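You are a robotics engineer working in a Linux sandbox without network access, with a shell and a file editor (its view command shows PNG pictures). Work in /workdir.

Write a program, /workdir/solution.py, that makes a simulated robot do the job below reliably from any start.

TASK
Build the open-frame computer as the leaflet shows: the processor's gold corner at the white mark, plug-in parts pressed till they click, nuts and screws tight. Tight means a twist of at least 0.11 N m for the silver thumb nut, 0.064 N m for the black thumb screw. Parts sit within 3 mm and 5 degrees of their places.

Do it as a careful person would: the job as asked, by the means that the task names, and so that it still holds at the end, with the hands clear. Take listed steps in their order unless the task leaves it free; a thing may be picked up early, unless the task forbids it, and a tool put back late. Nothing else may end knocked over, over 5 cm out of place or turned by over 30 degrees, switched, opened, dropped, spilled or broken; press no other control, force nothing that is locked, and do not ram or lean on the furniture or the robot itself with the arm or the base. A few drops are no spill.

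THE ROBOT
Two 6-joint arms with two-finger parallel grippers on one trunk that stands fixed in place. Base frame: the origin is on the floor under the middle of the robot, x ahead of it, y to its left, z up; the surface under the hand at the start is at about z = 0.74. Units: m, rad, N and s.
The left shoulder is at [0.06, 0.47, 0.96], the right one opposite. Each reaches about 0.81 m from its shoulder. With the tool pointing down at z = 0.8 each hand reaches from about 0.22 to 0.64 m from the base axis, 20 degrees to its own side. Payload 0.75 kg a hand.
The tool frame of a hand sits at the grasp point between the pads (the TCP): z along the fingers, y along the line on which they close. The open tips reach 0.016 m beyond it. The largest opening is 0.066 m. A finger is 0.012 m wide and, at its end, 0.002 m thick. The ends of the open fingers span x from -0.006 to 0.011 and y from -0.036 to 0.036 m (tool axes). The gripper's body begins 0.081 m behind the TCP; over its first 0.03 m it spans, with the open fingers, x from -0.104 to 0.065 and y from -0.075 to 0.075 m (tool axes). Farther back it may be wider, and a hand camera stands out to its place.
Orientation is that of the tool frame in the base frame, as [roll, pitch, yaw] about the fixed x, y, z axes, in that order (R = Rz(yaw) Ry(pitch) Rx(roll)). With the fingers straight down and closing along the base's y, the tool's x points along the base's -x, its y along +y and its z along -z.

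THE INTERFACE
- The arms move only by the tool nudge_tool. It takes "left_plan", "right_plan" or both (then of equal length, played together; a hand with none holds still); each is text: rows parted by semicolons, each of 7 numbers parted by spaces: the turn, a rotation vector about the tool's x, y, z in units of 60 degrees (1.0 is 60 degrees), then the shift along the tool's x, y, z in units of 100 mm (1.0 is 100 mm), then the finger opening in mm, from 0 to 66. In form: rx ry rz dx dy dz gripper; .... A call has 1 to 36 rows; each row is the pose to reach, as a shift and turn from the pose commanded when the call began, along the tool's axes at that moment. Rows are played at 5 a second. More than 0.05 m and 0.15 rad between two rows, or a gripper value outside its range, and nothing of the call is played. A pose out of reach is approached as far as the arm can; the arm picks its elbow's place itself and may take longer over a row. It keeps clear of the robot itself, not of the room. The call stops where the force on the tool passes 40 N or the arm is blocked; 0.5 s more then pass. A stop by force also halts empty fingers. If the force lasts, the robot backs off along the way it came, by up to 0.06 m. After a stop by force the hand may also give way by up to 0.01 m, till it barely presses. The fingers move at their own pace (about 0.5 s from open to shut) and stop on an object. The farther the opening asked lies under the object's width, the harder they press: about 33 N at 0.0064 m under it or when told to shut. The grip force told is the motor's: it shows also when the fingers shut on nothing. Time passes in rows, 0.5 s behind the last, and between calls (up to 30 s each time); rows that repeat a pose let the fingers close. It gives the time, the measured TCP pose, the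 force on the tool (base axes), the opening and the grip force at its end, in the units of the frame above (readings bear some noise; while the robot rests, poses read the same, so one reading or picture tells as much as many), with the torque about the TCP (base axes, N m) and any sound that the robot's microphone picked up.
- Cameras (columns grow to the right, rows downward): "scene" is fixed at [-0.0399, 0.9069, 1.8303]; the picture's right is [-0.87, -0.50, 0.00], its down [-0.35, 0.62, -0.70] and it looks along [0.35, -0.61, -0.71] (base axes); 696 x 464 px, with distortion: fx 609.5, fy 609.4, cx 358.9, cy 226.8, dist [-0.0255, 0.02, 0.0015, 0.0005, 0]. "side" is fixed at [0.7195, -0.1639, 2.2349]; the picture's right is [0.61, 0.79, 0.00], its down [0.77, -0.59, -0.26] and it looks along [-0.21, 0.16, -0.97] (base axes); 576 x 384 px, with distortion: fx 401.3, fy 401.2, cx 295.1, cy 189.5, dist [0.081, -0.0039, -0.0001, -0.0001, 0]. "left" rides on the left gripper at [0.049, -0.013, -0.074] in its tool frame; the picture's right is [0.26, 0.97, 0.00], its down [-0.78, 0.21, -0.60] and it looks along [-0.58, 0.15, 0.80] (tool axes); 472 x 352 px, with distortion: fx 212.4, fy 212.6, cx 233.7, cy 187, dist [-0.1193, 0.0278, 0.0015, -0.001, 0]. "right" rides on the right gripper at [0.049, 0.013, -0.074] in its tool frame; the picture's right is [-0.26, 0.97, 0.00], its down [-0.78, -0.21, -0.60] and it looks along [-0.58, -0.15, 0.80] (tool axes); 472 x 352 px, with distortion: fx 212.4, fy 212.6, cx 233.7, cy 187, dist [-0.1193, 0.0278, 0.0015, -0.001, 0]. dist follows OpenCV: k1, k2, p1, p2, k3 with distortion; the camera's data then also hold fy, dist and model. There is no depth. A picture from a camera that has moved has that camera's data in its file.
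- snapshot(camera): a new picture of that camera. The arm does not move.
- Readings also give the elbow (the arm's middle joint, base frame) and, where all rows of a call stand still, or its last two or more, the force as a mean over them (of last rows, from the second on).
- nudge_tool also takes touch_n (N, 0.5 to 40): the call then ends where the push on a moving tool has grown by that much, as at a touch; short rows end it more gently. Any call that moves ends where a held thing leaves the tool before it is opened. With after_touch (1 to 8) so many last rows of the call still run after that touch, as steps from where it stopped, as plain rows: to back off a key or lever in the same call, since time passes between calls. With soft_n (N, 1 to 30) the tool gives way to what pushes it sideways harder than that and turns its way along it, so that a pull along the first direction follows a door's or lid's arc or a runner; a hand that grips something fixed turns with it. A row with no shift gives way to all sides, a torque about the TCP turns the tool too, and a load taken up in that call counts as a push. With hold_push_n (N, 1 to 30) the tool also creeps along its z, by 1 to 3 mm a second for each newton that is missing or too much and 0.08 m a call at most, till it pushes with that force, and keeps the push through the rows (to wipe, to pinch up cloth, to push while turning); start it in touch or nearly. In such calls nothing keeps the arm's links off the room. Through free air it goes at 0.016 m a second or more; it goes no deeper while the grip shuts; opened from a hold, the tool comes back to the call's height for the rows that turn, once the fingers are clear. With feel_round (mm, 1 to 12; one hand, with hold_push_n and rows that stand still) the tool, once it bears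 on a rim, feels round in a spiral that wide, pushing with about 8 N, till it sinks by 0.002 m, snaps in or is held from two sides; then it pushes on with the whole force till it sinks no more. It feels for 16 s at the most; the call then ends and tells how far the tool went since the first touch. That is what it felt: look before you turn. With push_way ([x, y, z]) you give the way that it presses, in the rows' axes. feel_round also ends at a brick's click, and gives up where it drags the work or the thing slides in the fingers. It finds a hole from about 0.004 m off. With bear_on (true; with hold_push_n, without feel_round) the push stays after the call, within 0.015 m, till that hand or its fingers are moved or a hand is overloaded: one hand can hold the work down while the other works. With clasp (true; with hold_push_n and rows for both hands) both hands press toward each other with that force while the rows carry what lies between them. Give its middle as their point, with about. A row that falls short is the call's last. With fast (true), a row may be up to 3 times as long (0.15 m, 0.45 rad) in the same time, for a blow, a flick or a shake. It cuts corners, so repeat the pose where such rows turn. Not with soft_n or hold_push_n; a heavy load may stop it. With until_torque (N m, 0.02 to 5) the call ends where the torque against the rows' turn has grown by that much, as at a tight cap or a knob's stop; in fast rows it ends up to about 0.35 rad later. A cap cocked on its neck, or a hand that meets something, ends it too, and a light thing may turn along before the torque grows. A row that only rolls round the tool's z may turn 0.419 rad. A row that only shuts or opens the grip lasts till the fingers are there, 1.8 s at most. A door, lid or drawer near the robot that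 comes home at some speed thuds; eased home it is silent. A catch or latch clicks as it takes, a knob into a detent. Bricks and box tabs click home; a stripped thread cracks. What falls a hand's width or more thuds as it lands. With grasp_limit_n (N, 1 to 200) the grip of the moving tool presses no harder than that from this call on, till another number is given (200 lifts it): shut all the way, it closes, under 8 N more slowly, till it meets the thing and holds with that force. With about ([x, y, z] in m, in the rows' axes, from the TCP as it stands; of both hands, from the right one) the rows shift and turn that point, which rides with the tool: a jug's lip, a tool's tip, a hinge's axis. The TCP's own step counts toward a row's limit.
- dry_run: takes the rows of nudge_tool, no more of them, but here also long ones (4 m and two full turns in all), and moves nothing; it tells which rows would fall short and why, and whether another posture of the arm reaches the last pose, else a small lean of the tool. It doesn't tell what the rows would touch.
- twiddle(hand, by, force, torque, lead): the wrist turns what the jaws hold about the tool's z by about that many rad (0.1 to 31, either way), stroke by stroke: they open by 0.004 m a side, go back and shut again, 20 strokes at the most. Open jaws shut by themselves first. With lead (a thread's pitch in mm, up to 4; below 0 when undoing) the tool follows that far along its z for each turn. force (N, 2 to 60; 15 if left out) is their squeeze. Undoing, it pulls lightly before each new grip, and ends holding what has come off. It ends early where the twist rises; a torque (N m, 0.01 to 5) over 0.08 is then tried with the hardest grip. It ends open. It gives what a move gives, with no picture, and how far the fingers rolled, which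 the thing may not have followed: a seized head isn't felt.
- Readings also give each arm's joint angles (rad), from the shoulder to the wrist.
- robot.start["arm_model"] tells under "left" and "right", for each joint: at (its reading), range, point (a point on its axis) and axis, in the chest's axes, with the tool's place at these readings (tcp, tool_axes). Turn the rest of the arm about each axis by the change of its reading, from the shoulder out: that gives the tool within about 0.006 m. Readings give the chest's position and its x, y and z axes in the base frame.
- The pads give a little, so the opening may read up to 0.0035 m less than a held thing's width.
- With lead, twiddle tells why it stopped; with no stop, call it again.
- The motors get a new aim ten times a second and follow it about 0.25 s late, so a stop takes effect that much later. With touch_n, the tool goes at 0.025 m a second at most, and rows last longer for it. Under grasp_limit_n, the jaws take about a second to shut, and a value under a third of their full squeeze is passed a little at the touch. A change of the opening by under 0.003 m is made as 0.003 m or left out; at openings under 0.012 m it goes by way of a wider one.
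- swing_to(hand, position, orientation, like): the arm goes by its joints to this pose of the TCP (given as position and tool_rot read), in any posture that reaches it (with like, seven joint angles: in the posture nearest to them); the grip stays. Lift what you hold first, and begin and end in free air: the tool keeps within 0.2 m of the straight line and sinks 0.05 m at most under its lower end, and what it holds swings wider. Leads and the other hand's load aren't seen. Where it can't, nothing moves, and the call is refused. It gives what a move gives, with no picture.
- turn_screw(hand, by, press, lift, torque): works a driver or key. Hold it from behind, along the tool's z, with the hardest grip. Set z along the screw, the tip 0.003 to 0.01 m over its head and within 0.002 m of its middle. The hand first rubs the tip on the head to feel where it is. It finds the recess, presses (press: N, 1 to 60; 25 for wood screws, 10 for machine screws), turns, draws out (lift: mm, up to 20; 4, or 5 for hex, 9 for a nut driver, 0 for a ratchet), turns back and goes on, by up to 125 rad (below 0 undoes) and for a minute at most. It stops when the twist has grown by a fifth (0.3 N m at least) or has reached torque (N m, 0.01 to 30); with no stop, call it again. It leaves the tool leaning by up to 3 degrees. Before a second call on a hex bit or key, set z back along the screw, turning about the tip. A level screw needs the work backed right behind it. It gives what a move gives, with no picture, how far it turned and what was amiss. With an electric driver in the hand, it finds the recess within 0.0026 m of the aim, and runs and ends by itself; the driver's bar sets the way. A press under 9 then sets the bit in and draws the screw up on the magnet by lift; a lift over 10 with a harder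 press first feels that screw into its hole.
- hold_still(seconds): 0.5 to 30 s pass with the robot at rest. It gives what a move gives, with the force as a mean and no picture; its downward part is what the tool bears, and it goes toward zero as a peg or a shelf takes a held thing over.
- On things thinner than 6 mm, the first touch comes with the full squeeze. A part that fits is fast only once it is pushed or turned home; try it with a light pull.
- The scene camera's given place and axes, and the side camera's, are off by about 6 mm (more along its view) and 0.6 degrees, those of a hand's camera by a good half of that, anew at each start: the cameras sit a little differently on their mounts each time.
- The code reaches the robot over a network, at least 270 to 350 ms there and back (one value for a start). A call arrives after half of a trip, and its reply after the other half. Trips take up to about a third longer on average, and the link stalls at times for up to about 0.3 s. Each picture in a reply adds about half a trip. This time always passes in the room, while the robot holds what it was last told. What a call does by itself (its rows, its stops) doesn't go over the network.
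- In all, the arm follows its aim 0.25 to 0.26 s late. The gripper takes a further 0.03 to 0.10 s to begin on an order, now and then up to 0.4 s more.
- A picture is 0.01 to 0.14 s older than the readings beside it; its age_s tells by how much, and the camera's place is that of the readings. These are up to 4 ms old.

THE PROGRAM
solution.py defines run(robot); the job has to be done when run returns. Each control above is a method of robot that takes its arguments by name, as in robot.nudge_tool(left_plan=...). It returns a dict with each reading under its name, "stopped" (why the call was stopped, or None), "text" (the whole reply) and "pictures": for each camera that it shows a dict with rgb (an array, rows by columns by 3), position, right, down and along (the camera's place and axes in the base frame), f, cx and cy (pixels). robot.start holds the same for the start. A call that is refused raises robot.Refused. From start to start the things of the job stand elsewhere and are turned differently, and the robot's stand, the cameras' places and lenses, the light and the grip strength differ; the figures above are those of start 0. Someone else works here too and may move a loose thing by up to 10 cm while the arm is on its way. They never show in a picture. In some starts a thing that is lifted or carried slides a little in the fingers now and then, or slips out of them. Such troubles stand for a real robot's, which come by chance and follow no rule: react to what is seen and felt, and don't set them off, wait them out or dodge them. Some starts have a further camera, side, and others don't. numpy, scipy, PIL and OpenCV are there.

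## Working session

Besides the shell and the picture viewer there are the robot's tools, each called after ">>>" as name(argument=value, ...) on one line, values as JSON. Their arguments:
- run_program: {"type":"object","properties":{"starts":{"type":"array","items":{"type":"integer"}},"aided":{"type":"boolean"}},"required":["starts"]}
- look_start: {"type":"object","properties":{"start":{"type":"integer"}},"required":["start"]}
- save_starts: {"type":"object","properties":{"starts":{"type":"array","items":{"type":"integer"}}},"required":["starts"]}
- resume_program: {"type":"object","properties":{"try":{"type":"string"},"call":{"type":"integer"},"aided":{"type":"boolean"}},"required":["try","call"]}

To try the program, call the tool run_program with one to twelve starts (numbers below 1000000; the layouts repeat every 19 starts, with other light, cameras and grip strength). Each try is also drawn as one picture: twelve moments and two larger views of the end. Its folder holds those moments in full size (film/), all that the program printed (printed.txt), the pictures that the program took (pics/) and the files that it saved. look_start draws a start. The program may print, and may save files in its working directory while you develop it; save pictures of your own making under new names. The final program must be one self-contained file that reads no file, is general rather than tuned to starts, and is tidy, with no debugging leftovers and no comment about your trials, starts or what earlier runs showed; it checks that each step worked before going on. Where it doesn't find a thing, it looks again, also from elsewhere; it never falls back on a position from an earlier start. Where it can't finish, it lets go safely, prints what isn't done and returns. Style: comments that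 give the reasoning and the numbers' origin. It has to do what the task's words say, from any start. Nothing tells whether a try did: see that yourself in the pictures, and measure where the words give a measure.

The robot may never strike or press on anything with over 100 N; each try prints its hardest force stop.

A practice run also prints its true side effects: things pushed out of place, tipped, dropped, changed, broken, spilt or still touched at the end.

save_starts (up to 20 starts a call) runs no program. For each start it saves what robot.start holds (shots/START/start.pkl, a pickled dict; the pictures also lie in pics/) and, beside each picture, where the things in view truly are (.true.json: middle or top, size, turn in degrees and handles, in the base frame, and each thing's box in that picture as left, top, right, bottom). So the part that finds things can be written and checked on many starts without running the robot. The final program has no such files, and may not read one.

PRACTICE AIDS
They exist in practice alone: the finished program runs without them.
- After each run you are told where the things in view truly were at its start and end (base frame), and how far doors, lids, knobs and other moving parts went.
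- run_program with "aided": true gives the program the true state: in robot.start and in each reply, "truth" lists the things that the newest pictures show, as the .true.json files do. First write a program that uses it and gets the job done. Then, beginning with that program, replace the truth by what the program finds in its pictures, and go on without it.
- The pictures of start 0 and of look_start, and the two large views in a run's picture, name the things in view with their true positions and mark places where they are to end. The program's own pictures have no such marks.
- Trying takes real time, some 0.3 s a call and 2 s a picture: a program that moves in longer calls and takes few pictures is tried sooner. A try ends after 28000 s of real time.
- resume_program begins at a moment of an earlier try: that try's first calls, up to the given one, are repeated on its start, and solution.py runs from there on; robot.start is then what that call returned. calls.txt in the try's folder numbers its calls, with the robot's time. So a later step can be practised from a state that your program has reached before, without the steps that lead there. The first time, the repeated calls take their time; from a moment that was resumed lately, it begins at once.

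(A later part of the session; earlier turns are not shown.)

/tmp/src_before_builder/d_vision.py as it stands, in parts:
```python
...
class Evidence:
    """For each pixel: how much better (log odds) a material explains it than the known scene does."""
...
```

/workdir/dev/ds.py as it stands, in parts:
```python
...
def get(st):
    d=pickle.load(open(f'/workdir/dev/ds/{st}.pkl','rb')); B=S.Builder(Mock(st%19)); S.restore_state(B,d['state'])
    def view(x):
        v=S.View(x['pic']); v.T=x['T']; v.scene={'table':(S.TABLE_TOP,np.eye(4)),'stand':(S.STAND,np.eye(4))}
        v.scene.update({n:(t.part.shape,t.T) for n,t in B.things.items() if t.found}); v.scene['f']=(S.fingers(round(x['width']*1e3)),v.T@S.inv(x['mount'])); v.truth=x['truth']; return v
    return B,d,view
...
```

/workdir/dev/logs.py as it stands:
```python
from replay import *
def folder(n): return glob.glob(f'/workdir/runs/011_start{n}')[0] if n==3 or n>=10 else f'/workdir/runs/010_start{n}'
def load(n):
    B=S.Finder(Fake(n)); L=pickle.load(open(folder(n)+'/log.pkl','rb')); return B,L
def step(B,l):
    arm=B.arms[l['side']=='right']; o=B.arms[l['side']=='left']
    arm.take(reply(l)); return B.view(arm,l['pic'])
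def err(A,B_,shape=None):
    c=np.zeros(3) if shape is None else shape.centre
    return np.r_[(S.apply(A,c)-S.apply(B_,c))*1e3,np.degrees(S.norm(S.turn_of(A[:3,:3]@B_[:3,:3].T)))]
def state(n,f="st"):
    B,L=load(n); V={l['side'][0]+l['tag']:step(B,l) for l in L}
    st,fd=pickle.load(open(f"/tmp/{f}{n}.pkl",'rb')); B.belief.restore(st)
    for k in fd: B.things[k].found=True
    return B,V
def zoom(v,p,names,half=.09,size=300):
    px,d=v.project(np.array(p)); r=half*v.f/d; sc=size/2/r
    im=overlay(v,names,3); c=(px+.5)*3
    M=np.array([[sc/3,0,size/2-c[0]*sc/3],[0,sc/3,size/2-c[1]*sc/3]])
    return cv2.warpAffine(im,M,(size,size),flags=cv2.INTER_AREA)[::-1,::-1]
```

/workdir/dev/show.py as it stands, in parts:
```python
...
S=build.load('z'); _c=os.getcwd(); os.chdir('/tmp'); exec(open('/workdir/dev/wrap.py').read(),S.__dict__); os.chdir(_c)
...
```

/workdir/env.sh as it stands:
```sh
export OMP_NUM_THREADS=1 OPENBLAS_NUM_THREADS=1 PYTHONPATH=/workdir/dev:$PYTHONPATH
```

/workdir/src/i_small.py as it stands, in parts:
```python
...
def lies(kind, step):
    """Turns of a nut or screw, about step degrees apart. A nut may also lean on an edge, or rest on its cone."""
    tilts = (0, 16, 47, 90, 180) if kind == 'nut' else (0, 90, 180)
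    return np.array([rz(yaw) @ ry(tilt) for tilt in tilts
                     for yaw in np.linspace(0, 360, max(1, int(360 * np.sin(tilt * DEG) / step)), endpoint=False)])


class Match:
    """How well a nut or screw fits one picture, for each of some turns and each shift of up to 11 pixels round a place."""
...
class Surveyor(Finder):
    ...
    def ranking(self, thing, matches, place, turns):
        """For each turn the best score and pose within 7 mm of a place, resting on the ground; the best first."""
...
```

```bash
cd /workdir; cat src/k_build.py; cat dev/wrap.py dev/dry.py dev/build.py
```

```text
# ----------------------------------------------------------------------------------------------
# Building the computer.
# ----------------------------------------------------------------------------------------------

# A part's seat on its base, and two heights above the seat (mm): where the part meets the rim of
# its place, and where it has surely got in. twist is what a thread is tightened to (N m).
Step = collections.namedtuple('Step', 'name seat entry inside clicks twist base', defaults=(False, 0, 'frame'))
STEPS = [
    Step('processor', at(0, 0, 21.4), 2.6, 1.2),
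    Step('socket frame', at(0, 0, 24.1), 13, 11),
    Step('nut 1', at(0, -44, 30.1), 6.6, 5.5, twist=0.15),
    Step('nut 2', at(0, 44, 30.1), 6.6, 5.5, twist=0.15),
    Step('heat shield', at(53, 0, 21.5), 3.2, 2.4, True),
    Step('memory 1', at(5, 92.2, 19.2), 5.6, 4.2, True),
    Step('memory 2', at(5, 118.2, 19.2), 5.6, 4.2, True),
    Step('cooler', at(0, 0, 26.4), 3.7, 2.8, True),
    Step('fan', at(-35, 0, 31), 32, 29, True, base='cooler'),
    Step('sound card', at(153, -39.8, 18.6), 7.2, 5.6, True),
    Step('graphics card', at(90, -8, 18.6), 7.2, 5.6, True),
    Step('screw 1', at(98, -116.6, 114.6), 10, 8.8, twist=0.088),
    Step('screw 2', at(160.5, -116.6, 114.6), 10, 8.8, twist=0.088),
    Step('disk', at(115, 166.1, 9), 20.4, 18.6, True)]


def leaning_hands(point, leans):
    """Poses of the hand with its tips on a point, at every yaw and leaning every way by these angles; and the angles."""
    options = [(lean, way, yaw) for lean in leans for way in (range(0, 360, 30) if lean else [0]) for yaw in range(0, 360, 15)]
    lean, way, yaw = np.array(options, float).T
    return pose(rz(way) @ ry(180 + lean) @ rz(way - yaw), point) @ pose(p=-TIP), lean


class Builder(Handler):
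    def seats(self, step):
        """The poses that count as seated, in the base's frame."""
        part = self.things[step.name].part
        return step.seat @ (pose(rz(np.arange(0, 360, 30))) if part.round else part.likes)

    def offset(self, step):
        """How far a part is from its seat: the shift (mm, along the base's axes) and the angle (degrees)."""
        thing = self.things[step.name]
        local = inv(self.things[step.base].T) @ thing.T
        d = min((change(seat, local) for seat in self.seats(step)), key=lambda d: norm(d[3:]))
        return d[:3] / MM, (angle_between(local[:3, 2], Z) if thing.part.round else norm(d[3:])) / DEG

    def report(self, word, step):
        arm = self.things[step.name].arm
        self.note(word, *self.offset(step), *((arm.reply[arm.side + '_contact_force'], arm.width * 1e3) if arm else ()))

    def watch(self, arm, thing, down):
        """Sends the other hand to look on from the side: a hand's own camera hardly sees a flat part swing between the pads."""
        other, points = self.other(arm), apply(thing.T, thing.part.cloud[::5])
        points = points[points[:, 2] < np.median(points[:, 2])]

        def price(cameras):
            return 2 * (1 - np.abs(cameras[:, :3, 2] @ arm.hand[:3, 1]))

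        for distance in np.array([0, 0.05, 0.12]) + 0.15 + thing.part.shape.radius:
            with contextlib.suppress(Trouble):
                self.go(other, self.viewpoint(other, points.mean(0) - Z * down / 2, distance, (40, 30, 50), points, price, thing,
                                              [(BODY, moved(arm.hand, -Z * down))]), other.OPEN)
                return [other, arm]
        return [arm]

    def look_on(self, arms, step):
        things = [self.things[name] for name in (step.base, step.name) if name != 'frame']
        if things[-1].arm:
            self.loosen_grip(things[-1], 1.5)
        fits = [self.glance(arm, *things).fits[-1] for arm in arms]
        self.note('looked', [(fit.quality, fit.weight) for fit in fits])
        return max(fit.quality for fit in fits)

    def feel_in(self, step, wanted):
        """Sets a part lightly on the rim of its place, and moves it round in growing rings until it sinks in."""
        thing = self.things[step.name]
        self.push(thing.arm, wanted(step.entry), [0, 0, 0, 1, 2, 3], thing.T[:3, 3], 1.5)
        self.report('down', step)
        drift, n = np.zeros(3), np.arange(16)
        for k in range(4):
            shift, _ = self.offset(step)
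            if shift[2] < step.inside:
                break
            drift -= 0.5 * self.things[step.base].T[:3, :2] @ shift[:2] * MM
            ring = (spin(2, n * 0.55 + k) @ X) * (1.2 + 0.6 * k) * MM * np.minimum(1, np.minimum(n + 1, 15 - n) / 2)[:, None]
            self.push(thing.arm, moved(wanted(max(step.entry, shift[2] - 1)), drift + ring), [3] * len(n), thing.T[:3, 3], 1.5)
            self.report('ring', step)

    def press(self, arm, hand, point, most, clicks):
        """Presses harder step by step until a catch is heard to take, then eases off. The robot stops by itself at 40 N."""
        force = 2
        with contextlib.suppress(Stopped):
            while self.link.clicks == clicks and force < most and (arm.hand - hand)[2, 3] > -6 * MM:
                self.push(arm, hand, force + np.array([1.5, 3, 4.5]), point)
                force += 4.5
                self.note('press', force, (arm.hand - hand)[:3, 3] / MM, arm.reply[arm.side + '_contact_force'])
                if norm(arm.reply[arm.side + '_contact_force']) > 32:
                    break
            self.push(arm, arm.hand, np.linspace(force, 1, 4)[1:], point)

    def insert(self, step, seat):
        """Puts the held part into its place, presses it home if it has a catch, and lets go."""
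        thing, base = self.things[step.name], self.things[step.base]
        arm, things, clicks = thing.arm, [base, thing][step.base == 'frame':], self.link.clicks
        # The fan's top ends level with the cooler's, so the fingers must leave it 10 mm short.
        last = 10 if step.name == 'fan' else step.inside - 1 if step.twist else 0

        def wanted(height):
            # The fan slides down along the cooler's fins, so it comes toward them from the side.
            aside = -base.T[:3, 0] * max(height - step.entry - 4, 0) * 0.7 * (step.name == 'fan')
            return self.hand_for(arm, moved(base.T @ seat, (Z * height + aside) * MM))

        self.clear_for(arm, base.T[:3, 3], (base.T @ seat)[:3, 3])
        self.go(arm, arm.joints_for(wanted(step.entry + 27)))
        arms = self.watch(arm, thing, (step.entry + 27) * MM)
        self.look_on(arms, step)
        self.report('over', step)
        for attempt in range(3):
            # The memory's slots have posts at their ends that stand 10 mm above the rim.
            hover = step.entry + (13 if thing.kind == 'memory' else 7)
            self.settle(arm, lambda: wanted(hover), things, 1.0 * MM, 3.5 * MM, 4)
            self.look_on(arms[:1], step)
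            self.report('hover', step)
            if norm(self.offset(step)[0][:2]) > 1.8 or self.offset(step)[1] > 2:
                self.settle(arm, lambda: wanted(hover), things, 1.0 * MM, 3.5 * MM, 3)
            self.feel_in(step, wanted)
            self.look_on(arms, step)
            self.report('seen', step)
            shift, angle = self.offset(step)
            if shift[2] > step.entry + 1 or norm(shift[:2]) > 3 or angle > 7:
                continue
            heights = np.r_[np.arange(shift[2], last, -2), last]
            self.push(arm, np.array([wanted(height) for height in heights]), [3] * len(heights), thing.T[:3, 3], 1.5)
            self.report('slid', step)
            if step.clicks and not last:
                self.press(arm, wanted(0), thing.T[:3, 3], 22, clicks)
            if self.link.clicks > clicks:
                break
            self.look_on(arms, step)
            self.report('home?', step)
            if self.offset(step)[0][2] < max(last + 2, min(step.inside, 3)):
                if not step.clicks:
                    self.push(arm, arm.hand, [2, 1], thing.T[:3, 3])
                break
        else:
            self.slide(arm, wanted(step.entry + 27))
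            raise Trouble(f'the {thing.kind} does not go in')
        self.release(arm)
        if self.link.clicks > clicks:
            self.put_on(thing, base, seat, spread(0.7, 1))
        elif step.name == 'fan':
            self.put_on(thing, base, moved(seat, Z * 4 * MM), spread(np.array([1, 1, 5]), 1.5))
        return arms

    def press_top(self, step):
        """Presses a part home with the shut fingertips."""
        thing = self.things[step.name]
        top = np.r_[thing.part.centre[:2], thing.part.shape.high[:, 2].max()]
        hands, lean = leaning_hands(apply(thing.T, top), (0, 10, 20, 30))
        # The tips are longest along the tool's x, so that goes across a narrow top.
        long_side = thing.T[:3, np.argmax(np.ptp(thing.part.shape.outline, axis=0)[:2])]
        arm, k = self.best_hand(hands, (lean / 20) ** 2 + 2 * np.abs(hands[:, :3, 0] @ long_side), 4 * MM, [thing])
        local = inv(thing.T) @ hands[k]
        self.clear_for(arm, thing.T[:3, 3])
        self.go(arm, arm.joints_for(moved(thing.T @ local, Z * 35 * MM)), 35 * MM)
        self.look_on([arm], step)
        arm.opening = 3 * MM
        self.settle(arm, lambda: moved(thing.T @ local, Z * 9 * MM), [], 1.2 * MM, 4 * MM)
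        clicks = self.link.clicks
        self.push(arm, thing.T @ local, [0, 0, 1, 2, 3], arm.tip)
        self.press(arm, moved(thing.T @ local, -Z * max(self.offset(step)[0][2] - 1, 0) * MM), arm.tip, 30, clicks)
        self.slide(arm, moved(arm.hand, Z * 35 * MM))

    def tighten(self, step):
        """Turns a nut or screw down by strokes of nearly a full turn of the wrist."""
        thing = self.things[step.name]
        width, tips = thing.part.grips[0].width, Z * (thing.part.shape.high[:, 2].max() - 8 * MM)
        hands, lean = leaning_hands(apply(thing.T, tips), (0, 3, 6, 9, 12, 15, 18))
        arm, k = self.best_hand(hands, lean / 2, width + 10 * MM, [thing])
        self.park(self.other(arm))
        self.approach(arm, thing, inv(thing.T) @ hands[k], width + 12 * MM)
        self.note('twist', arm.side, arm.hand[:3, 2], (arm.tip - apply(thing.T, tips)) * 1e3, arm.q)
        stops = 0
        for stroke in range(16):
            arm.roll(arm.LOW[5] + 0.05 - arm.q[5], width + 12 * MM)
            self.belief.loosen(thing.estimate, spread(np.array([0.2, 0.2, 1]), 0.5))
            self.glance(arm, thing)
            self.report('stroke', step)
            off = apply(thing.T, tips) - arm.tip
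            self.note('off', off * 1e3, arm.reply[arm.side + '_wrist_torque'], arm.reply[arm.side + '_contact_force'])
            if stops >= 3:
                break
            if norm(off) > 2.5 * MM:
                self.settle(arm, lambda: moved(arm.hand, apply(thing.T, tips) - arm.tip), [thing], 1.2 * MM, 1.5 * MM)
            self.fingers_to(arm, width - 8 * MM, 1)
            if stroke < 2:
                self.push(arm, arm.hand, [2, 4], arm.tip)
            q = arm.q[5]
            try:
                arm.roll(arm.HIGH[5] - 0.05 - arm.q[5], width - 8 * MM, until_torque=step.twist)
            except Stopped:
                stops += 1
            self.note('rolled', arm.q[5] - q, arm.ik(arm.command)[5] - arm.q[5], arm.width * 1e3, arm.reply[arm.side + '_wrist_torque'], arm.reply[arm.side + '_contact_force'])
            arm.hover()
        self.after(arm, step, width)
        self.slide(arm, backed(arm.hand, BACK))

    def after(self, arm, step, width):
        pass

    def install(self, step):
        thing, base, clicks = self.things[step.name], self.things[step.base], self.link.clicks
        for _ in range(5):
            if not thing.found:
                self.find(thing)
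            lift = Z * step.inside * MM * bool(step.twist or step.name == 'fan')
            leg = self.plan(thing, moved(base.T @ self.seats(step), lift))
            self.note('LEG', step.name, leg.arm.side, leg.cost, leg.last, (thing.T @ leg.grip.hand)[:3, 2], (leg.goal @ leg.grip.carried)[:3, 2],
                      leg.goal[:3, 3], leg.goal[2, :3], leg.grip.hand is leg.grip.carried)
            if not thing.arm:
                self.pick(thing, leg)
                if norm(change(inv(leg.grip.carried), thing.estimate.value)[3:]) > 10 * DEG:
                    continue
            if leg.last:
                break
            self.set_down(thing, leg)
        else:
            raise Trouble(f'the {thing.kind} could not be turned the right way up')
        arms = self.insert(step, inv(base.T) @ moved(leg.goal, -lift))
        if step.twist:
            self.look_on(arms, step)
            self.tighten(step)
        if step.clicks and self.link.clicks == clicks:
            self.look_on(arms, step)
            self.report('unlatched', step)
            self.press_top(step)
        self.look_on(arms, step)
        self.report('DONE', step)


# ---- development wrapper ----
import pickle, os, time, traceback, glob, json
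START = int(os.getcwd().split('start')[-1].split('_')[0]) if 'start' in os.getcwd() else -1
def fmt(w):
    if isinstance(w, (float, np.floating)): return '%.3g' % w
    if isinstance(w, (list, tuple, np.ndarray)): return '[' + ' '.join(fmt(x) if not isinstance(x, (float, np.floating)) else '%g' % round(float(x), 3 if np.abs(np.array(w, float)).max() < 1 else 1) for x in w) + ']'
    return str(w)
class Tap:
    def __init__(s, robot):
        s.robot, s.start, s.n, s.t = robot, robot.start, 0, robot.start['t']
        s.log = open('log.txt', 'w'); s.calls = open('calls.pkl', 'wb'); s.Refused = getattr(robot, 'Refused', Exception); s.truth = {}
    def __getattr__(s, name):
        def call(**kw):
            r = getattr(s.robot, name)(**kw); s.n += 1; s.t = r.get('t') or s.t; s.last = r
            for t in r.get('truth') or []:
                if isinstance(t, dict): s.truth.setdefault(t['name'], []).append((s.t, t))
            extra = [l for l in r.get('text', '').split('\n') if l and not l.startswith(('t:', 'left', 'right', 'chest', 'stops so far'))]
            if name != 'snapshot' and (extra or r.get('stopped')): s.say('  *', name, r.get('stopped'), ' / '.join(extra)[:400])
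            pickle.dump((s.n, name, kw, {k: v for k, v in r.items() if k != 'pictures'}), s.calls); s.calls.flush()
            return r
        return call
    def say(s, *w): s.log.write('%d %.0f ' % (s.n, s.t) + ' '.join(fmt(x) for x in w) + '\n'); s.log.flush()
def snapshot_state(B):
    return dict(belief=B.belief.saved(), floor=B.floor, clutter=np.packbits(B.clutter > 0) if hasattr(B, 'clutter') else None, things={k: (t.found, t.arm and t.arm.side, {'_base': t.base and t.base.name} | {a: b for a, b in vars(t).items() if a not in ('estimate', 'arm', 'found', 'part', 'base')}) for k, t in B.things.items()},
                arms=[{a: b for a, b in vars(arm).items() if isinstance(b, (np.ndarray, float, int))} for arm in B.arms])
def restore_state(B, st):
    B.belief.restore(st['belief']); B.floor = st['floor']
    if st.get('clutter') is not None: B.clutter = np.unpackbits(st['clutter'])[:np.prod(MAP.SHAPE)].reshape(MAP.SHAPE).astype(np.float32)
    for arm, d in zip(B.arms, st['arms']): vars(arm).update(d); arm.held = None
    for k, (f, side, d) in st['things'].items():
        t = B.things[k]; vars(t).update(d); t.found = f; t.arm = side and B.arms[side == 'right']
        t.base = B.things.get(d.get('_base')); vars(t).pop('_base', None)
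        if t.arm: t.arm.held = t
def make(cls, robot):
    tap = Tap(robot); resumed = robot.start['t'] > 0; os.makedirs('/workdir/states', exist_ok=True)
    if resumed: tap.start = pickle.load(open(f'/workdir/shots/{START % 19}/start.pkl', 'rb'))
    class Dev(cls):
        def note(s, *w): tap.say(*w)
        def view(s, arm, picture=None):
            picture = picture or s.link.call('snapshot', camera=arm.side)['pictures'][arm.side]
            pickle.dump(dict(n=tap.n, side=arm.side, pic=picture, state=snapshot_state(s)), views); views.flush()
            return super().view(arm, picture)
        def mark(s, label):
            s.fingers_to(s.arms[0], s.arms[0].opening, 1)
            pickle.dump((label, snapshot_state(s)), open(f'/workdir/states/{START}_{tap.t:.1f}.pkl', 'wb')); tap.say('MARK', label)
    views = open('views.pkl', 'wb'); B = Dev(tap); B.label = None; B.tap = tap
    if resumed:
        f = min(glob.glob(f'/workdir/states/{START}_*.pkl'), key=lambda f: abs(float(f.split('_')[-1][:-4]) - robot.start['t']))
        B.label, st = pickle.load(open(f, 'rb')); restore_state(B, st); tap.say('resumed', f, B.label)
        for arm in B.arms: arm.reply = robot.start
    return B
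def small_truth(B, kind):
    ts = [t for f in glob.glob(f'/workdir/shots/{START % 19}/pics/*.true.json') for t in json.load(open(f))['things'] if 'thumb ' + kind in t['name']]
    ts = list({tuple(t['centre']): t for t in ts}.values())
    new = [(tt, t) for k, v in B.tap.truth.items() if 'thumb ' + kind in k for tt, t in v]
    if new:
        last = max(tt for tt, t in new); now = [t for tt, t in new if tt == last]
        if len(now) == 2: ts = now
        else:
            B.known = getattr(B, 'known', {}); old = B.known.get(kind, ts)
            k = int(np.argmin([norm(np.array(o['centre']) - now[0]['centre']) for o in old])); ts = [now[0], old[1 - k]]
        B.known = {**getattr(B, 'known', {}), kind: ts}
    return sorted((t for t in ts if abs(t['centre'][1] - B.things['frame'].T[1, 3]) > .13 and t['centre'][2] < .78), key=lambda t: (t['tilt'], t['centre'][1]))
def tell(B, word):
    for k, v in B.tap.truth.items():
        if word in k:
            for tt, t in v[-2:]:
                if tt == v[-1][0]: B.note('   truth', k, tt, t['centre'], t['yaw'], t['tilt'], t['foot_top_z'])
def self_shift(B):
    t = [v for k, v in B.tap.truth.items() if k == 'card holder'][0][-1][1]
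    return np.r_[B.things['right tray'].T[:2, 3] - t['centre'][:2], 0]
"""dry.py layouts [steps]: the whole job on an ideal robot without pictures"""
from logs import *
import types, traceback
from mock import Mock
P=pickle.load(open('/workdir/dev/poses.pkl','rb'))
class Ideal(Mock):
    def __init__(s,n): super().__init__(n); s.o['stopped']=None; s.o['text']=''; s.B=None
    def nudge_tool(s,**kw):
        o=dict(super().nudge_tool(**kw))
        for a in s.B.arms:
            q=a.ik(s.cmd[a.side]); T=a.fk(q+a.sag(q)); o[a.side+'_position']=T[:3,3]; o[a.side+'_tool_rot']=S.Rotation.from_matrix(T[:3,:3]).as_euler('xyz')
            o[a.side+'_width']=max(o[a.side+'_width'], s.B.holding.get(a.side,0)); o[a.side+'_contact_force']=o[a.side+'_wrist_torque']=np.zeros(3)
        return o
    def twiddle(s,**kw):
        o=s.nudge_tool(); o['text']='twist'; return o
class Dry(S.Builder):
    verbose=False
    def __init__(s,n):
        r=Ideal(n); super().__init__(r); r.B=s; s.holding={}; s.floor=S.TABLE; s.clutter=np.zeros(S.MAP.SHAPE,np.float32); s.r=r
        for a in s.arms: r.cmd[a.side]=a.command
        T=truth(n)
        for k,t in s.things.items():
            p=P[n].get(k,T.get(k))
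            if p is not None: s.put(t,p,S.spread(1,1))
    def note(s,*w):
        if s.verbose or w[0] in('LEG',): print('  ',round(s.r.o['t']),*[np.round(x,2) if isinstance(x,(float,np.ndarray)) else x for x in w])
    def glance(s,arm,*things):
        s.r.pics+=1; return types.SimpleNamespace(fits=[types.SimpleNamespace(quality=.5,weight=50) for t in things],T=arm.hand@arm.mount.value)
    def confirm(s,*a): pass
    def pick(s,thing,leg): s.w=leg.grip.width; super().pick(thing,leg)
    def fingers_to(s,arm,opening,rows=2):
        s.holding[arm.side]=s.w-.001 if rows==4 else 0; super().fingers_to(arm,opening,rows)
    def find_swing(s,thing,grip,angles): thing.estimate.value=S.inv(grip)
    def feel_in(s,step,wanted): s.slide(s.things[step.name].arm,wanted(step.inside-1))
    def press(s,arm,hand,point,most,clicks): s.link.clicks+=1
if __name__=='__main__':
    for n in map(int,sys.argv[1].split(',')):
        B=Dry(n); print('== layout',n); B.verbose=len(sys.argv)>3
        for st in S.STEPS:
            if len(sys.argv)>2 and sys.argv[2]!='all' and not any(k in st.name for k in sys.argv[2].split(',')):
                B.put_on(B.things[st.name],B.things[st.base],st.seat,S.spread(1,1)); continue
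            t=time.time()
            try: B.install(st)
            except S.Trouble as e:
                print('  TROUBLE',st.name,e)
                for a in B.arms:
                    if a.held: B.detach(a); B.holding[a.side]=0
                B.put_on(B.things[st.name],B.things[st.base],st.seat,S.spread(1,1))
            print('  cpu %.1f'%(time.time()-t),st.name)
        print('sim',round(B.r.o['t']),'calls',B.r.calls,'pics',B.r.pics)
"""concatenate the sources into one module"""
import sys,glob,types
def text(files): return ''.join(open(f).read() for f in files)
def load(upto='z'):
    m=types.ModuleType('S'); 
    for f in sorted(glob.glob('/workdir/src/*.py')):
        if f.split('/')[-1][0]<=upto: exec(compile(open(f).read(),f,'exec'),m.__dict__)
    return m
if __name__=='__main__':
    open('/workdir/solution.py','w').write(text(sorted(glob.glob('/workdir/src/*.py'))+sys.argv[1:]))
    import ast,builtins
    src=open('/workdir/solution.py').read(); tree=ast.parse(src); known=set(dir(builtins)); attrs=set()
    for n in ast.walk(tree):
        if isinstance(n,(ast.FunctionDef,ast.ClassDef)): known.add(n.name); attrs.add(n.name)
        elif isinstance(n,ast.Name) and not isinstance(n.ctx,ast.Load): known.add(n.id); attrs.add(n.id)
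        elif isinstance(n,ast.arg): known.add(n.arg)
        elif isinstance(n,ast.alias): known.add((n.asname or n.name).split('.')[0])
        elif isinstance(n,ast.ExceptHandler) and n.name: known.add(n.name)
        elif isinstance(n,ast.Attribute) and not isinstance(n.ctx,ast.Load): attrs.add(n.attr)
    for n in ast.walk(tree):
        if isinstance(n,ast.Name) and n.id not in known: print('UNDEFINED',n.id,n.lineno)
        if isinstance(n,ast.Attribute) and isinstance(n.value,ast.Name) and n.value.id in('self','arm','thing') and n.attr not in attrs: print('NO ATTR',n.attr,n.lineno)
    print(src.count('\n'),'lines')
```

```bash
cd /workdir; cat dev/s8.py dev/ds.py dev/x6.py dev/show.py dev/logs.py
```

```text
from ds import *
kind=sys.argv[1]; other={'nut':'screw','screw':'nut'}[kind]; rng=np.random.default_rng(0)
for st in STARTS:
    if st in(67,74,75): continue
    B,d,view=get(st); B.evidence=lambda vs:[S.Evidence(v) for v in vs]; th=B.things[kind+' 1']; vs=[view(x) for x in d['sweep'][:3]]; t0=time.time()
    F=B.likely_places(th,vs,B.home_region(th)); t1=time.time()-t0
    ts=np.array([t['centre'] for t in d['truth'].values() if kind in t['name']])+d['shift']; to=np.array([t['centre'] for t in d['truth'].values() if other in t['name']])+d['shift']
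    lab=lambda T:'*' if np.linalg.norm(ts-S.apply(T,th.part.shape.centre),axis=1).min()<.008 else 'o' if np.linalg.norm(to-S.apply(T,th.part.shape.centre),axis=1).min()<.015 else ''
    line='%d %.0fs '%(st,t1)+' '.join('%.0f%s'%(100*s,lab(T)) for s,T in F[:5])+' |'
    turns=S.lies(kind,12)
    for k,t in d['truth'].items():
        c=np.array(t['centre'])+d['shift']; ev=[S.Evidence(view(x)) for x in d['close'][k][:3]]
        if kind in t['name']:
            c=min((S.apply(T,th.part.centre) for s,T in F),key=lambda p:np.linalg.norm(p-c)); ms=[]; line+=' ['
            for e in ev:
                ms.append(S.Match(th,e,c,turns)); r=B.ranking(th,ms,c,turns); s,T=r[0]; c=S.apply(T,th.part.centre)
                line+=' %.0f/%.0f'%(100*s,100*(s-next(x for x,o in r if o[:3,2]@T[:3,2]<.8)))
            line+=' t%d/%d a%d]'%(np.degrees(np.arccos(T[2,2])),t['tilt'],np.degrees(np.arctan2(T[1,2],T[0,2]))%360)
        elif k%2:
            tr=S.lies(kind,45)
            for p in(c,c+[-.028,.012,0]): line+=' %.0f'%(100*B.ranking(th,[S.Match(th,e,p,tr) for e in ev[:2]],p,tr)[0][0])
    print(line)
"""the data set of small parts: D[start] = dict(B, sweeps, close[k], truth[k])"""
from show import *
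import re
def make_set(r):
    V=views(r); C=calls(r); L=[l.split() for l in open(rundir(r)+'/log.txt')]
    ns=sorted(V); B,_=bench(r,V[ns[-1]]); out=dict(sweep=[],close={},truth={},state=V[ns[-1]]['state'])
    def one(m):
        B2,a=bench(r,V[m]); B2.link.robot.snapshot=lambda camera:{'pictures':{camera:V[m]['pic']}}
        v=B2.glance(a); 
        # pose of the camera relative to the right tray
        rel=S.inv(B2.things['right tray'].T)@B2.refresh(v).T
        return dict(pic=V[m]['pic'],T=B.things['right tray'].T@rel,side=V[m]['side'],width=a.width,mount=a.mount.value,truth=[t for t in C[m][3].get('truth') or [] if 'thumb' in t['name']])
    for w in L:
        if w[2]=='SWEEP': out['sweep'].append(one(int(w[0])))
        if w[2]=='CLOSE':
            v=one(int(w[0])); k=int(w[4]); out['close'].setdefault(k,[]).append(v)
            ts=[t for t in v['truth'] if w[3] in t['name']]
            if ts: out['truth'][k]=min(ts,key=lambda t:np.hypot(t['centre'][0]*1e3-float(w[6]),t['centre'][1]*1e3-float(w[7])))
    tray=[t for c in C.values() for t in c[3].get('truth') or [] if t['name']=='card holder'][-1]
    out['shift']=np.r_[B.things['right tray'].T[:2,3]-tray['centre'][:2],B.things['right tray'].T[2,3]-.74]
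    return out
def get(st):
    d=pickle.load(open(f'/workdir/dev/ds/{st}.pkl','rb')); B=S.Builder(Mock(st%19)); S.restore_state(B,d['state'])
    def view(x):
        v=S.View(x['pic']); v.T=x['T']; v.scene={'table':(S.TABLE_TOP,np.eye(4)),'stand':(S.STAND,np.eye(4))}
        v.scene.update({n:(t.part.shape,t.T) for n,t in B.things.items() if t.found}); v.scene['f']=(S.fingers(round(x['width']*1e3)),v.T@S.inv(x['mount'])); v.truth=x['truth']; return v
    return B,d,view
STARTS=[57,61,62,63,64,65,66,67,72,73,74,75]
if __name__=='__main__':
    os.makedirs('/workdir/dev/ds',exist_ok=True)
    for st in STARTS: pickle.dump(make_set(f'20_{st}'),open(f'/workdir/dev/ds/{st}.pkl','wb'))
def small_all(B):
    out = []
    for kind in ('nut', 'screw'): out += [(kind, t) for t in small_truth(B, kind)]
    return out
def run(robot):
    B = make(Builder, robot)
    try: B.survey()
    except Trouble as e: B.note('FAILED', e); return
    B.mark('surveyed'); tray = B.things['right tray']; right = B.arms[1]
    vs = []
    for x, y in ((-130, -110), (-130, 0), (-130, 110), (-150, 55), (-150, -55)):
        try: vs.append(B.look(apply(tray.T, np.array([x, y, 6]) * MM), 0.19, (80, 65), earlier=vs[-1:], arms=[right])); B.note('SWEEP')
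        except Trouble as e: B.note('FAILED', e)
    for k in range(4):
        vs = []
        for n in range(4):
            try:
                kind, t = sorted(small_all(B), key=lambda kt: (kt[0], kt[1]['centre'][1]))[k]; c = np.array(t['centre'])
                vs.append(B.look(c, 0.125, earlier=vs, elevations=(60, 45, 75) if n else (85, 75))); B.note('CLOSE', kind, k, n, c[0] * 1e3, c[1] * 1e3)
            except (Trouble, IndexError) as e: B.note('FAILED', repr(e))
"""show.py RUN n,n,n [names] [half] : pictures of a run with the fitted models"""
from replay import *
from mock import Mock
import os
S=build.load('z'); _c=os.getcwd(); os.chdir('/tmp'); exec(open('/workdir/dev/wrap.py').read(),S.__dict__); os.chdir(_c)
import replay; replay.S=S
def records(f):
    with open(f,'rb') as h:
        while True:
            try: yield pickle.load(h)
            except EOFError: return
def rundir(r): return r if os.path.isdir(r) else glob.glob(f'/workdir/runs/*{r.split("_")[0]}_start{r.split("_")[1]}')[0]
def views(r): return {v['n']:v for v in records(rundir(r)+'/views.pkl')}
def calls(r): return {c[0]:c for c in records(rundir(r)+'/calls.pkl')}
def bench(r,rec,cls=None):
    B=(cls or getattr(S,'Builder',S.Handler))(Mock(int(rundir(r).split('start')[-1].split('_')[0])%19)); S.restore_state(B,rec['state']); return B,B.arms[rec['side']=='right']
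def zoomed(v,p,names,half=.05,size=380):
    px,d=v.project(np.array(p)); r=half*v.f/d; sc=size/2/r; k=4 if sc>3 else 2
    im=overlay(v,names,k) if names else cv2.resize((255*(v.rgb/255.)**(1/1.4)).astype(np.uint8),None,fx=k,fy=k,interpolation=cv2.INTER_CUBIC); c=(px+.5)*k
    return np.ascontiguousarray(cv2.warpAffine(im,np.array([[sc/k,0,size/2-c[0]*sc/k],[0,sc/k,size/2-c[1]*sc/k]]),(size,size))[::-1,::-1])
def grid(ims,cols=4):
    ims=list(ims)
    while len(ims)%cols and len(ims)>cols: ims.append(ims[0]*0)
    save(np.vstack([np.hstack(ims[i:i+cols]) for i in range(0,len(ims),cols)]))
def label(im,t): cv2.putText(im,str(t),(4,16),0,.55,(255,255,0),1); return im
def truths(r,name):
    for n,c in calls(r).items():
        for t in c[3].get('truth') or []:
            if name in t['name']: yield n,t['centre'],t['yaw'],t['tilt']
if __name__=='__main__':
    ims=[]; names=sys.argv[2].split(','); half=float(sys.argv[3])/1000
    for spec in sys.argv[1].split('+'):
        r,ns=spec.split(':'); V=views(r)
        for n in (min(V,key=lambda k:abs(k-int(x))) for x in ns.split(",")):
            B,arm=bench(r,V[n]); B.link.robot.snapshot=lambda camera:{'pictures':{camera:V[n]['pic']}}
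            th=[B.things[k] for k in names]; v=B.refresh(B.glance(arm,*[t for t in th if t.found]))
            nm=[k for k in names if k in v.scene] if len(sys.argv)<5 else []
            ims.append(label(zoomed(v,S.apply(th[0].T,th[0].part.shape.centre),nm,half) if half else np.ascontiguousarray(overlay(v,nm or [arm.side+' fingers'],1)[::-1,::-1][40:-40,40:-40]),f'{r} {n}'))
    grid(ims,4 if half else 3)
from replay import *
def folder(n): return glob.glob(f'/workdir/runs/011_start{n}')[0] if n==3 or n>=10 else f'/workdir/runs/010_start{n}'
def load(n):
    B=S.Finder(Fake(n)); L=pickle.load(open(folder(n)+'/log.pkl','rb')); return B,L
def step(B,l):
    arm=B.arms[l['side']=='right']; o=B.arms[l['side']=='left']
    arm.take(reply(l)); return B.view(arm,l['pic'])
def err(A,B_,shape=None):
    c=np.zeros(3) if shape is None else shape.centre
    return np.r_[(S.apply(A,c)-S.apply(B_,c))*1e3,np.degrees(S.norm(S.turn_of(A[:3,:3]@B_[:3,:3].T)))]
def state(n,f="st"):
    B,L=load(n); V={l['side'][0]+l['tag']:step(B,l) for l in L}
    st,fd=pickle.load(open(f"/tmp/{f}{n}.pkl",'rb')); B.belief.restore(st)
    for k in fd: B.things[k].found=True
    return B,V
def zoom(v,p,names,half=.09,size=300):
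    px,d=v.project(np.array(p)); r=half*v.f/d; sc=size/2/r
    im=overlay(v,names,3); c=(px+.5)*3
    M=np.array([[sc/3,0,size/2-c[0]*sc/3],[0,sc/3,size/2-c[1]*sc/3]])
    return cv2.warpAffine(im,M,(size,size),flags=cv2.INTER_AREA)[::-1,::-1]
```

```bash
cd /workdir; . ./env.sh; cat > dev/s9.py <<'E'
from ds import *
for st in map(int,sys.argv[1].split(',')):
    B,d,view=get(st); line='%d'%st
    for k,t in d['truth'].items():
        c=np.array(t['centre'])+d['shift']; ev=[S.Evidence(view(x)) for x in d['close'][k][:2]]; line+=' | '+t['name'].split()[2][:3]
        for kind in ('nut','screw'):
            th=B.things[kind+' 1']; tr=S.lies(kind,20); ms=[S.Match(th,e,c,tr) for e in ev]
            line+=' %s %.0f,%.0f'%(kind[0],100*B.ranking(th,ms[:1],c,tr)[0][0],100*B.ranking(th,ms,c,tr)[0][0])
    print(line)
E
time (python3 dev/s9.py 57,61,62,63,64 & python3 dev/s9.py 65,66,72,73; wait)
```

```text
65 | nut n 163,150 s 27,29 | nut n 76,77 s 32,30 | scr n 53,42 s 36,34 | scr n 34,28 s 32,33
66 | nut n 181,162 s 41,36 | nut n 73,68 s 19,15 | scr n 49,51 s 70,80 | scr n 48,47 s 53,49
72 | nut n 188,160 s 42,31 | nut n 129,109 s 18,11 | scr n 47,37 s 47,53 | scr n 52,54 s 56,46
73 | nut n 122,145 s 25,28 | nut n 147,147 s 23,28 | scr n 53,50 s 33,45 | scr n 34,33 s 54,52
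57 | nut n 147,140 s 30,26 | nut n 76,95 s 33,30 | scr n 49,47 s 42,52 | scr n 41,41 s 38,33
61 | nut n 103,119 s 23,18 | nut n 161,143 s 40,35 | scr n 56,41 s 48,42 | scr n 60,44 s 49,41
62 | nut n 170,164 s 49,45 | nut n 57,51 s 20,17 | scr n 59,53 s 57,49 | scr n 36,31 s 34,30
63 | nut n 163,149 s 41,39 | nut n 160,145 s 38,36 | scr n 62,50 s 65,72 | scr n 51,41 s 59,53
64 | nut n 87,69 s 42,26 | nut n 167,167 s 46,44 | scr n 48,45 s 52,54 | scr n 55,45 s 55,63
real	0m23.651s
user	0m41.628s
sys	0m0.548s
```

```bash
cd /workdir; grep -n "^def \|^class \|^    def \|^[A-Z_, ]* = " src/a_geom.py src/d_vision.py src/e_filter.py src/b_mat.py | cut -c1-170; sed -n '/^def seeds/,$p' src/d_vision.py
```

```text
src/a_geom.py:12:MM = 0.001
src/a_geom.py:13:DEG = np.pi / 180
src/a_geom.py:14:X, Y, Z = np.eye(3)
src/a_geom.py:15:RANDOM = np.random.default_rng(0)
src/a_geom.py:16:TABLE = 0.74
src/a_geom.py:24:def norm(v):
src/a_geom.py:28:def unit(v):
src/a_geom.py:32:def turn(w):
src/a_geom.py:36:def turn_of(R):
src/a_geom.py:40:def spin(axis, angle):
src/a_geom.py:42:    R = np.zeros(np.shape(angle) + (3, 3))
src/a_geom.py:50:def rx(degrees):
src/a_geom.py:54:def ry(degrees):
src/a_geom.py:58:def rz(degrees):
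src/a_geom.py:62:def pose(R=np.eye(3), p=(0, 0, 0)):
src/a_geom.py:63:    T = np.zeros(np.broadcast_shapes(np.shape(R)[:-2], np.shape(p)[:-1]) + (4, 4))
src/a_geom.py:68:def at(x, y, z, R=np.eye(3)):
src/a_geom.py:73:def inv(T):
src/a_geom.py:78:def apply(T, points):
src/a_geom.py:84:def moved(T, shift):
src/a_geom.py:88:def turned(T, w, centre):
src/a_geom.py:93:def changed(T, d):
src/a_geom.py:97:def change(A, B):
src/a_geom.py:102:def lever(r):
src/a_geom.py:104:    A = np.eye(6)
src/a_geom.py:109:def both(R):
src/a_geom.py:113:def spread(shift, angle):
src/a_geom.py:118:def angle_between(a, b):
src/a_geom.py:122:def aligning(a, b):
src/a_geom.py:131:def box(material, x, y, z):
src/a_geom.py:137:def prism(material, outline, span, axis=2):
src/a_geom.py:142:def rod(material, centre, radius, span, axis=2, end_radius=None, sides=16):
src/a_geom.py:150:def placed(solids, *shifts):
src/a_geom.py:154:def mirrored(solids, *axes):
src/a_geom.py:160:def fence(material, x, y, wall, z):
src/a_geom.py:165:def thinned(points, spacing):
src/a_geom.py:169:class Shape:
src/a_geom.py:171:    REACH, GRID = 30 * MM, 2.5 * MM  # of the table of distances
src/a_geom.py:173:    def __init__(self, solids):
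src/a_geom.py:197:    def sample_edges(self, edges, step=1.5 * MM):
src/a_geom.py:214:    def surface(self, count):
src/a_geom.py:224:    def distance(self, points, reach):
src/a_geom.py:239:    def field(self):
src/a_geom.py:253:    def gap(self, points):
src/a_geom.py:259:    def outline(self):
src/a_geom.py:263:    def samples(self):
src/a_geom.py:274:    def cloud(self, spacing):
src/a_geom.py:278:    def cast(self, eye, rays):
src/d_vision.py:7:def opponent(rgb):
src/d_vision.py:13:def camera_pose(picture):
src/d_vision.py:18:class View:
src/d_vision.py:21:    def __init__(self, picture):
src/d_vision.py:37:    def project(self, points):
src/d_vision.py:42:    def rays(self, pixels):
src/d_vision.py:47:    def lookup(self, plane, pixels):
src/d_vision.py:51:    def inside(self, pixels):
src/d_vision.py:54:    def cast(self, pixels, scene):
src/d_vision.py:74:def shaded(material, normal):
src/d_vision.py:79:class Edges:
src/d_vision.py:81:    HALF, RANGE = 6, 16  # samples on each side: of the expected profile, of the search
src/d_vision.py:83:    def __init__(self, view, name, T, step, most=700):
src/d_vision.py:127:    def match(self, view, along, expected):
src/d_vision.py:162:    def score(self, changes):
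src/d_vision.py:168:    def targets(self, offsets, width):
src/d_vision.py:175:class Fit:
src/d_vision.py:178:    PIXEL = 1.6
src/d_vision.py:180:    def __init__(self, view, name, T, cov):
src/d_vision.py:202:    def scatter(edges, prior, so_far):
src/d_vision.py:214:    def polish(self, edges, prior, so_far, d):
src/d_vision.py:227:class Evidence:
src/d_vision.py:229:    CELL = 3  # the known scene is drawn this much coarser than the picture
src/d_vision.py:231:    def __init__(self, view):
src/d_vision.py:250:    def enlarged(self, cells):
src/d_vision.py:254:    def likeness(material, colours):
src/d_vision.py:263:    def gain(self, material):
src/d_vision.py:270:    def at(self, points, materials):
src/d_vision.py:281:    def score(self, shape, poses):
src/d_vision.py:291:def resting(shape, R, xy, lift):
src/d_vision.py:297:def apart(part, poses, T):
src/d_vision.py:305:def distinct(part, poses, count):
src/d_vision.py:314:def seeds(shape, evidence, region, count):
src/d_vision.py:331:def search(part, evidence, seed, count, yaws):
src/d_vision.py:335:    def merit(poses):
src/d_vision.py:342:    R = np.tile(turns, (1 + 500 // len(turns), 1, 1))
src/d_vision.py:353:        R = turn(noise[:, :3] * [0.1 * part.loose, 0.1 * part.loose, 0.15]) @ R[k]
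src/e_filter.py:8:REST = spread(0.8, 0.25)  # the part of a hand's error that its joints' steady offsets leave over
src/e_filter.py:9:FIT = spread(0.15, 0.15)  # what the shapes' own errors add to every fit
src/e_filter.py:12:class Estimate:
src/e_filter.py:15:    def __init__(self, value, first, size):
src/e_filter.py:20:class Filter:
src/e_filter.py:21:    SIZE = 6 * 26
src/e_filter.py:23:    def __init__(self):
src/e_filter.py:26:    def new(self, value, cov):
src/e_filter.py:32:    def loosen(self, estimate, cov):
src/e_filter.py:35:    def redefine(self, estimate, value, J, cov):
src/e_filter.py:43:    def saved(self):
src/e_filter.py:46:    def restore(self, saved):
src/e_filter.py:51:    def doubt(self, J):
src/e_filter.py:54:    def update(self, J, cov, d, info):
src/b_mat.py:4:MATERIALS = dict(
src/b_mat.py:12:MATERIAL = {name: k for k, name in enumerate(MATERIALS)}
src/b_mat.py:13:COLOUR, SCATTER, SHINY = np.split(np.array(list(MATERIALS.values()), np.float32), [3, 5], axis=1)
src/b_mat.py:14:SHINY = SHINY[:, 0] > 0
def seeds(shape, evidence, region, count):
    """Places in region ((x, y) to (x, y)) where a shape's colours gather, seen at about the height of its middle."""
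    step = max(2 * MM, shape.radius / 12)
    grid = np.stack(np.meshgrid(*(np.arange(a, b, step) for a, b in zip(*region))), -1)
    points = np.insert(grid, 2, TABLE + 4 * MM + (shape.high.max(0) - shape.low.min(0)).min() / 2, axis=2)[..., None, :]
    materials = np.unique(shape.samples[2])
    heat, sights = 0, 1
    for e in evidence:
        gains, _, seen = e.at(np.repeat(points, len(materials), 2), materials)
        heat, sights = heat + gains.max(2) * seen[..., 0], sights + seen[..., 0]
    # A patch that is much larger than the thing, like the floor beyond the table, is no sign of it.
    heat, size = heat / sights, shape.radius / step
    heat = cv2.GaussianBlur(heat, (0, 0), 0.3 * size) - 0.7 * np.maximum(cv2.GaussianBlur(heat, (0, 0), 1.2 * size), 0)
    peaks = heat >= cv2.dilate(heat, np.ones((int(size) | 1,) * 2))
    return grid[peaks][np.argsort(-heat[peaks])[:count]]


def search(part, evidence, seed, count, yaws):
    """The likeliest poses of a part near a seed, with their scores."""
    shape = part.shape

    def merit(poses):
        # Near views count by the area seen, not by their many pixels.
        return sum(e.score(shape, poses)[0] * (norm(poses[0, :3, 3] - e.T[:3, 3]) / e.view.f) ** 2
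                   for e in evidence) / (np.pi * shape.radius ** 2)

    turns = np.array([rz(yaw) @ aligning(up, Z) for up in part.rests
                      for yaw in (yaws[:1] if part.round and abs(up[2]) > 0.99 else yaws)])
    R = np.tile(turns, (1 + 500 // len(turns), 1, 1))
    xy = seed + RANDOM.normal(size=(len(R), 2)) * 0.2 * shape.radius
    lift = RANDOM.uniform(0, 6 * MM, len(R)) * part.loose
    # Each of the best climbs by ever smaller random steps, while the field narrows.
    for size, climbers in ((1, 4), (0.8, 3), (0.6, 2), (0.45, 2), (0.3, 1), (0.2, 1), (0.12, 1), (0, 1)):
        poses = resting(shape, R, xy, lift)
        scores = merit(poses)
        order = np.argsort(-scores)
        order = order[distinct(part, poses[order], climbers * count)]
        k = np.repeat(order, 90 // (climbers + 2))
        noise = RANDOM.normal(size=(len(k), 6)) * size * (np.diff(k, prepend=-1) == 0)[:, None]
        R = turn(noise[:, :3] * [0.1 * part.loose, 0.1 * part.loose, 0.15]) @ R[k]
        xy = xy[k] + noise[:, 3:5] * 0.15 * shape.radius
        lift = np.clip(lift[k] + noise[:, 5] * 0.1 * shape.radius * part.loose, 0, max(8 * MM, 0.1 * shape.radius))
    return [(scores[k], poses[k]) for k in order]
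```

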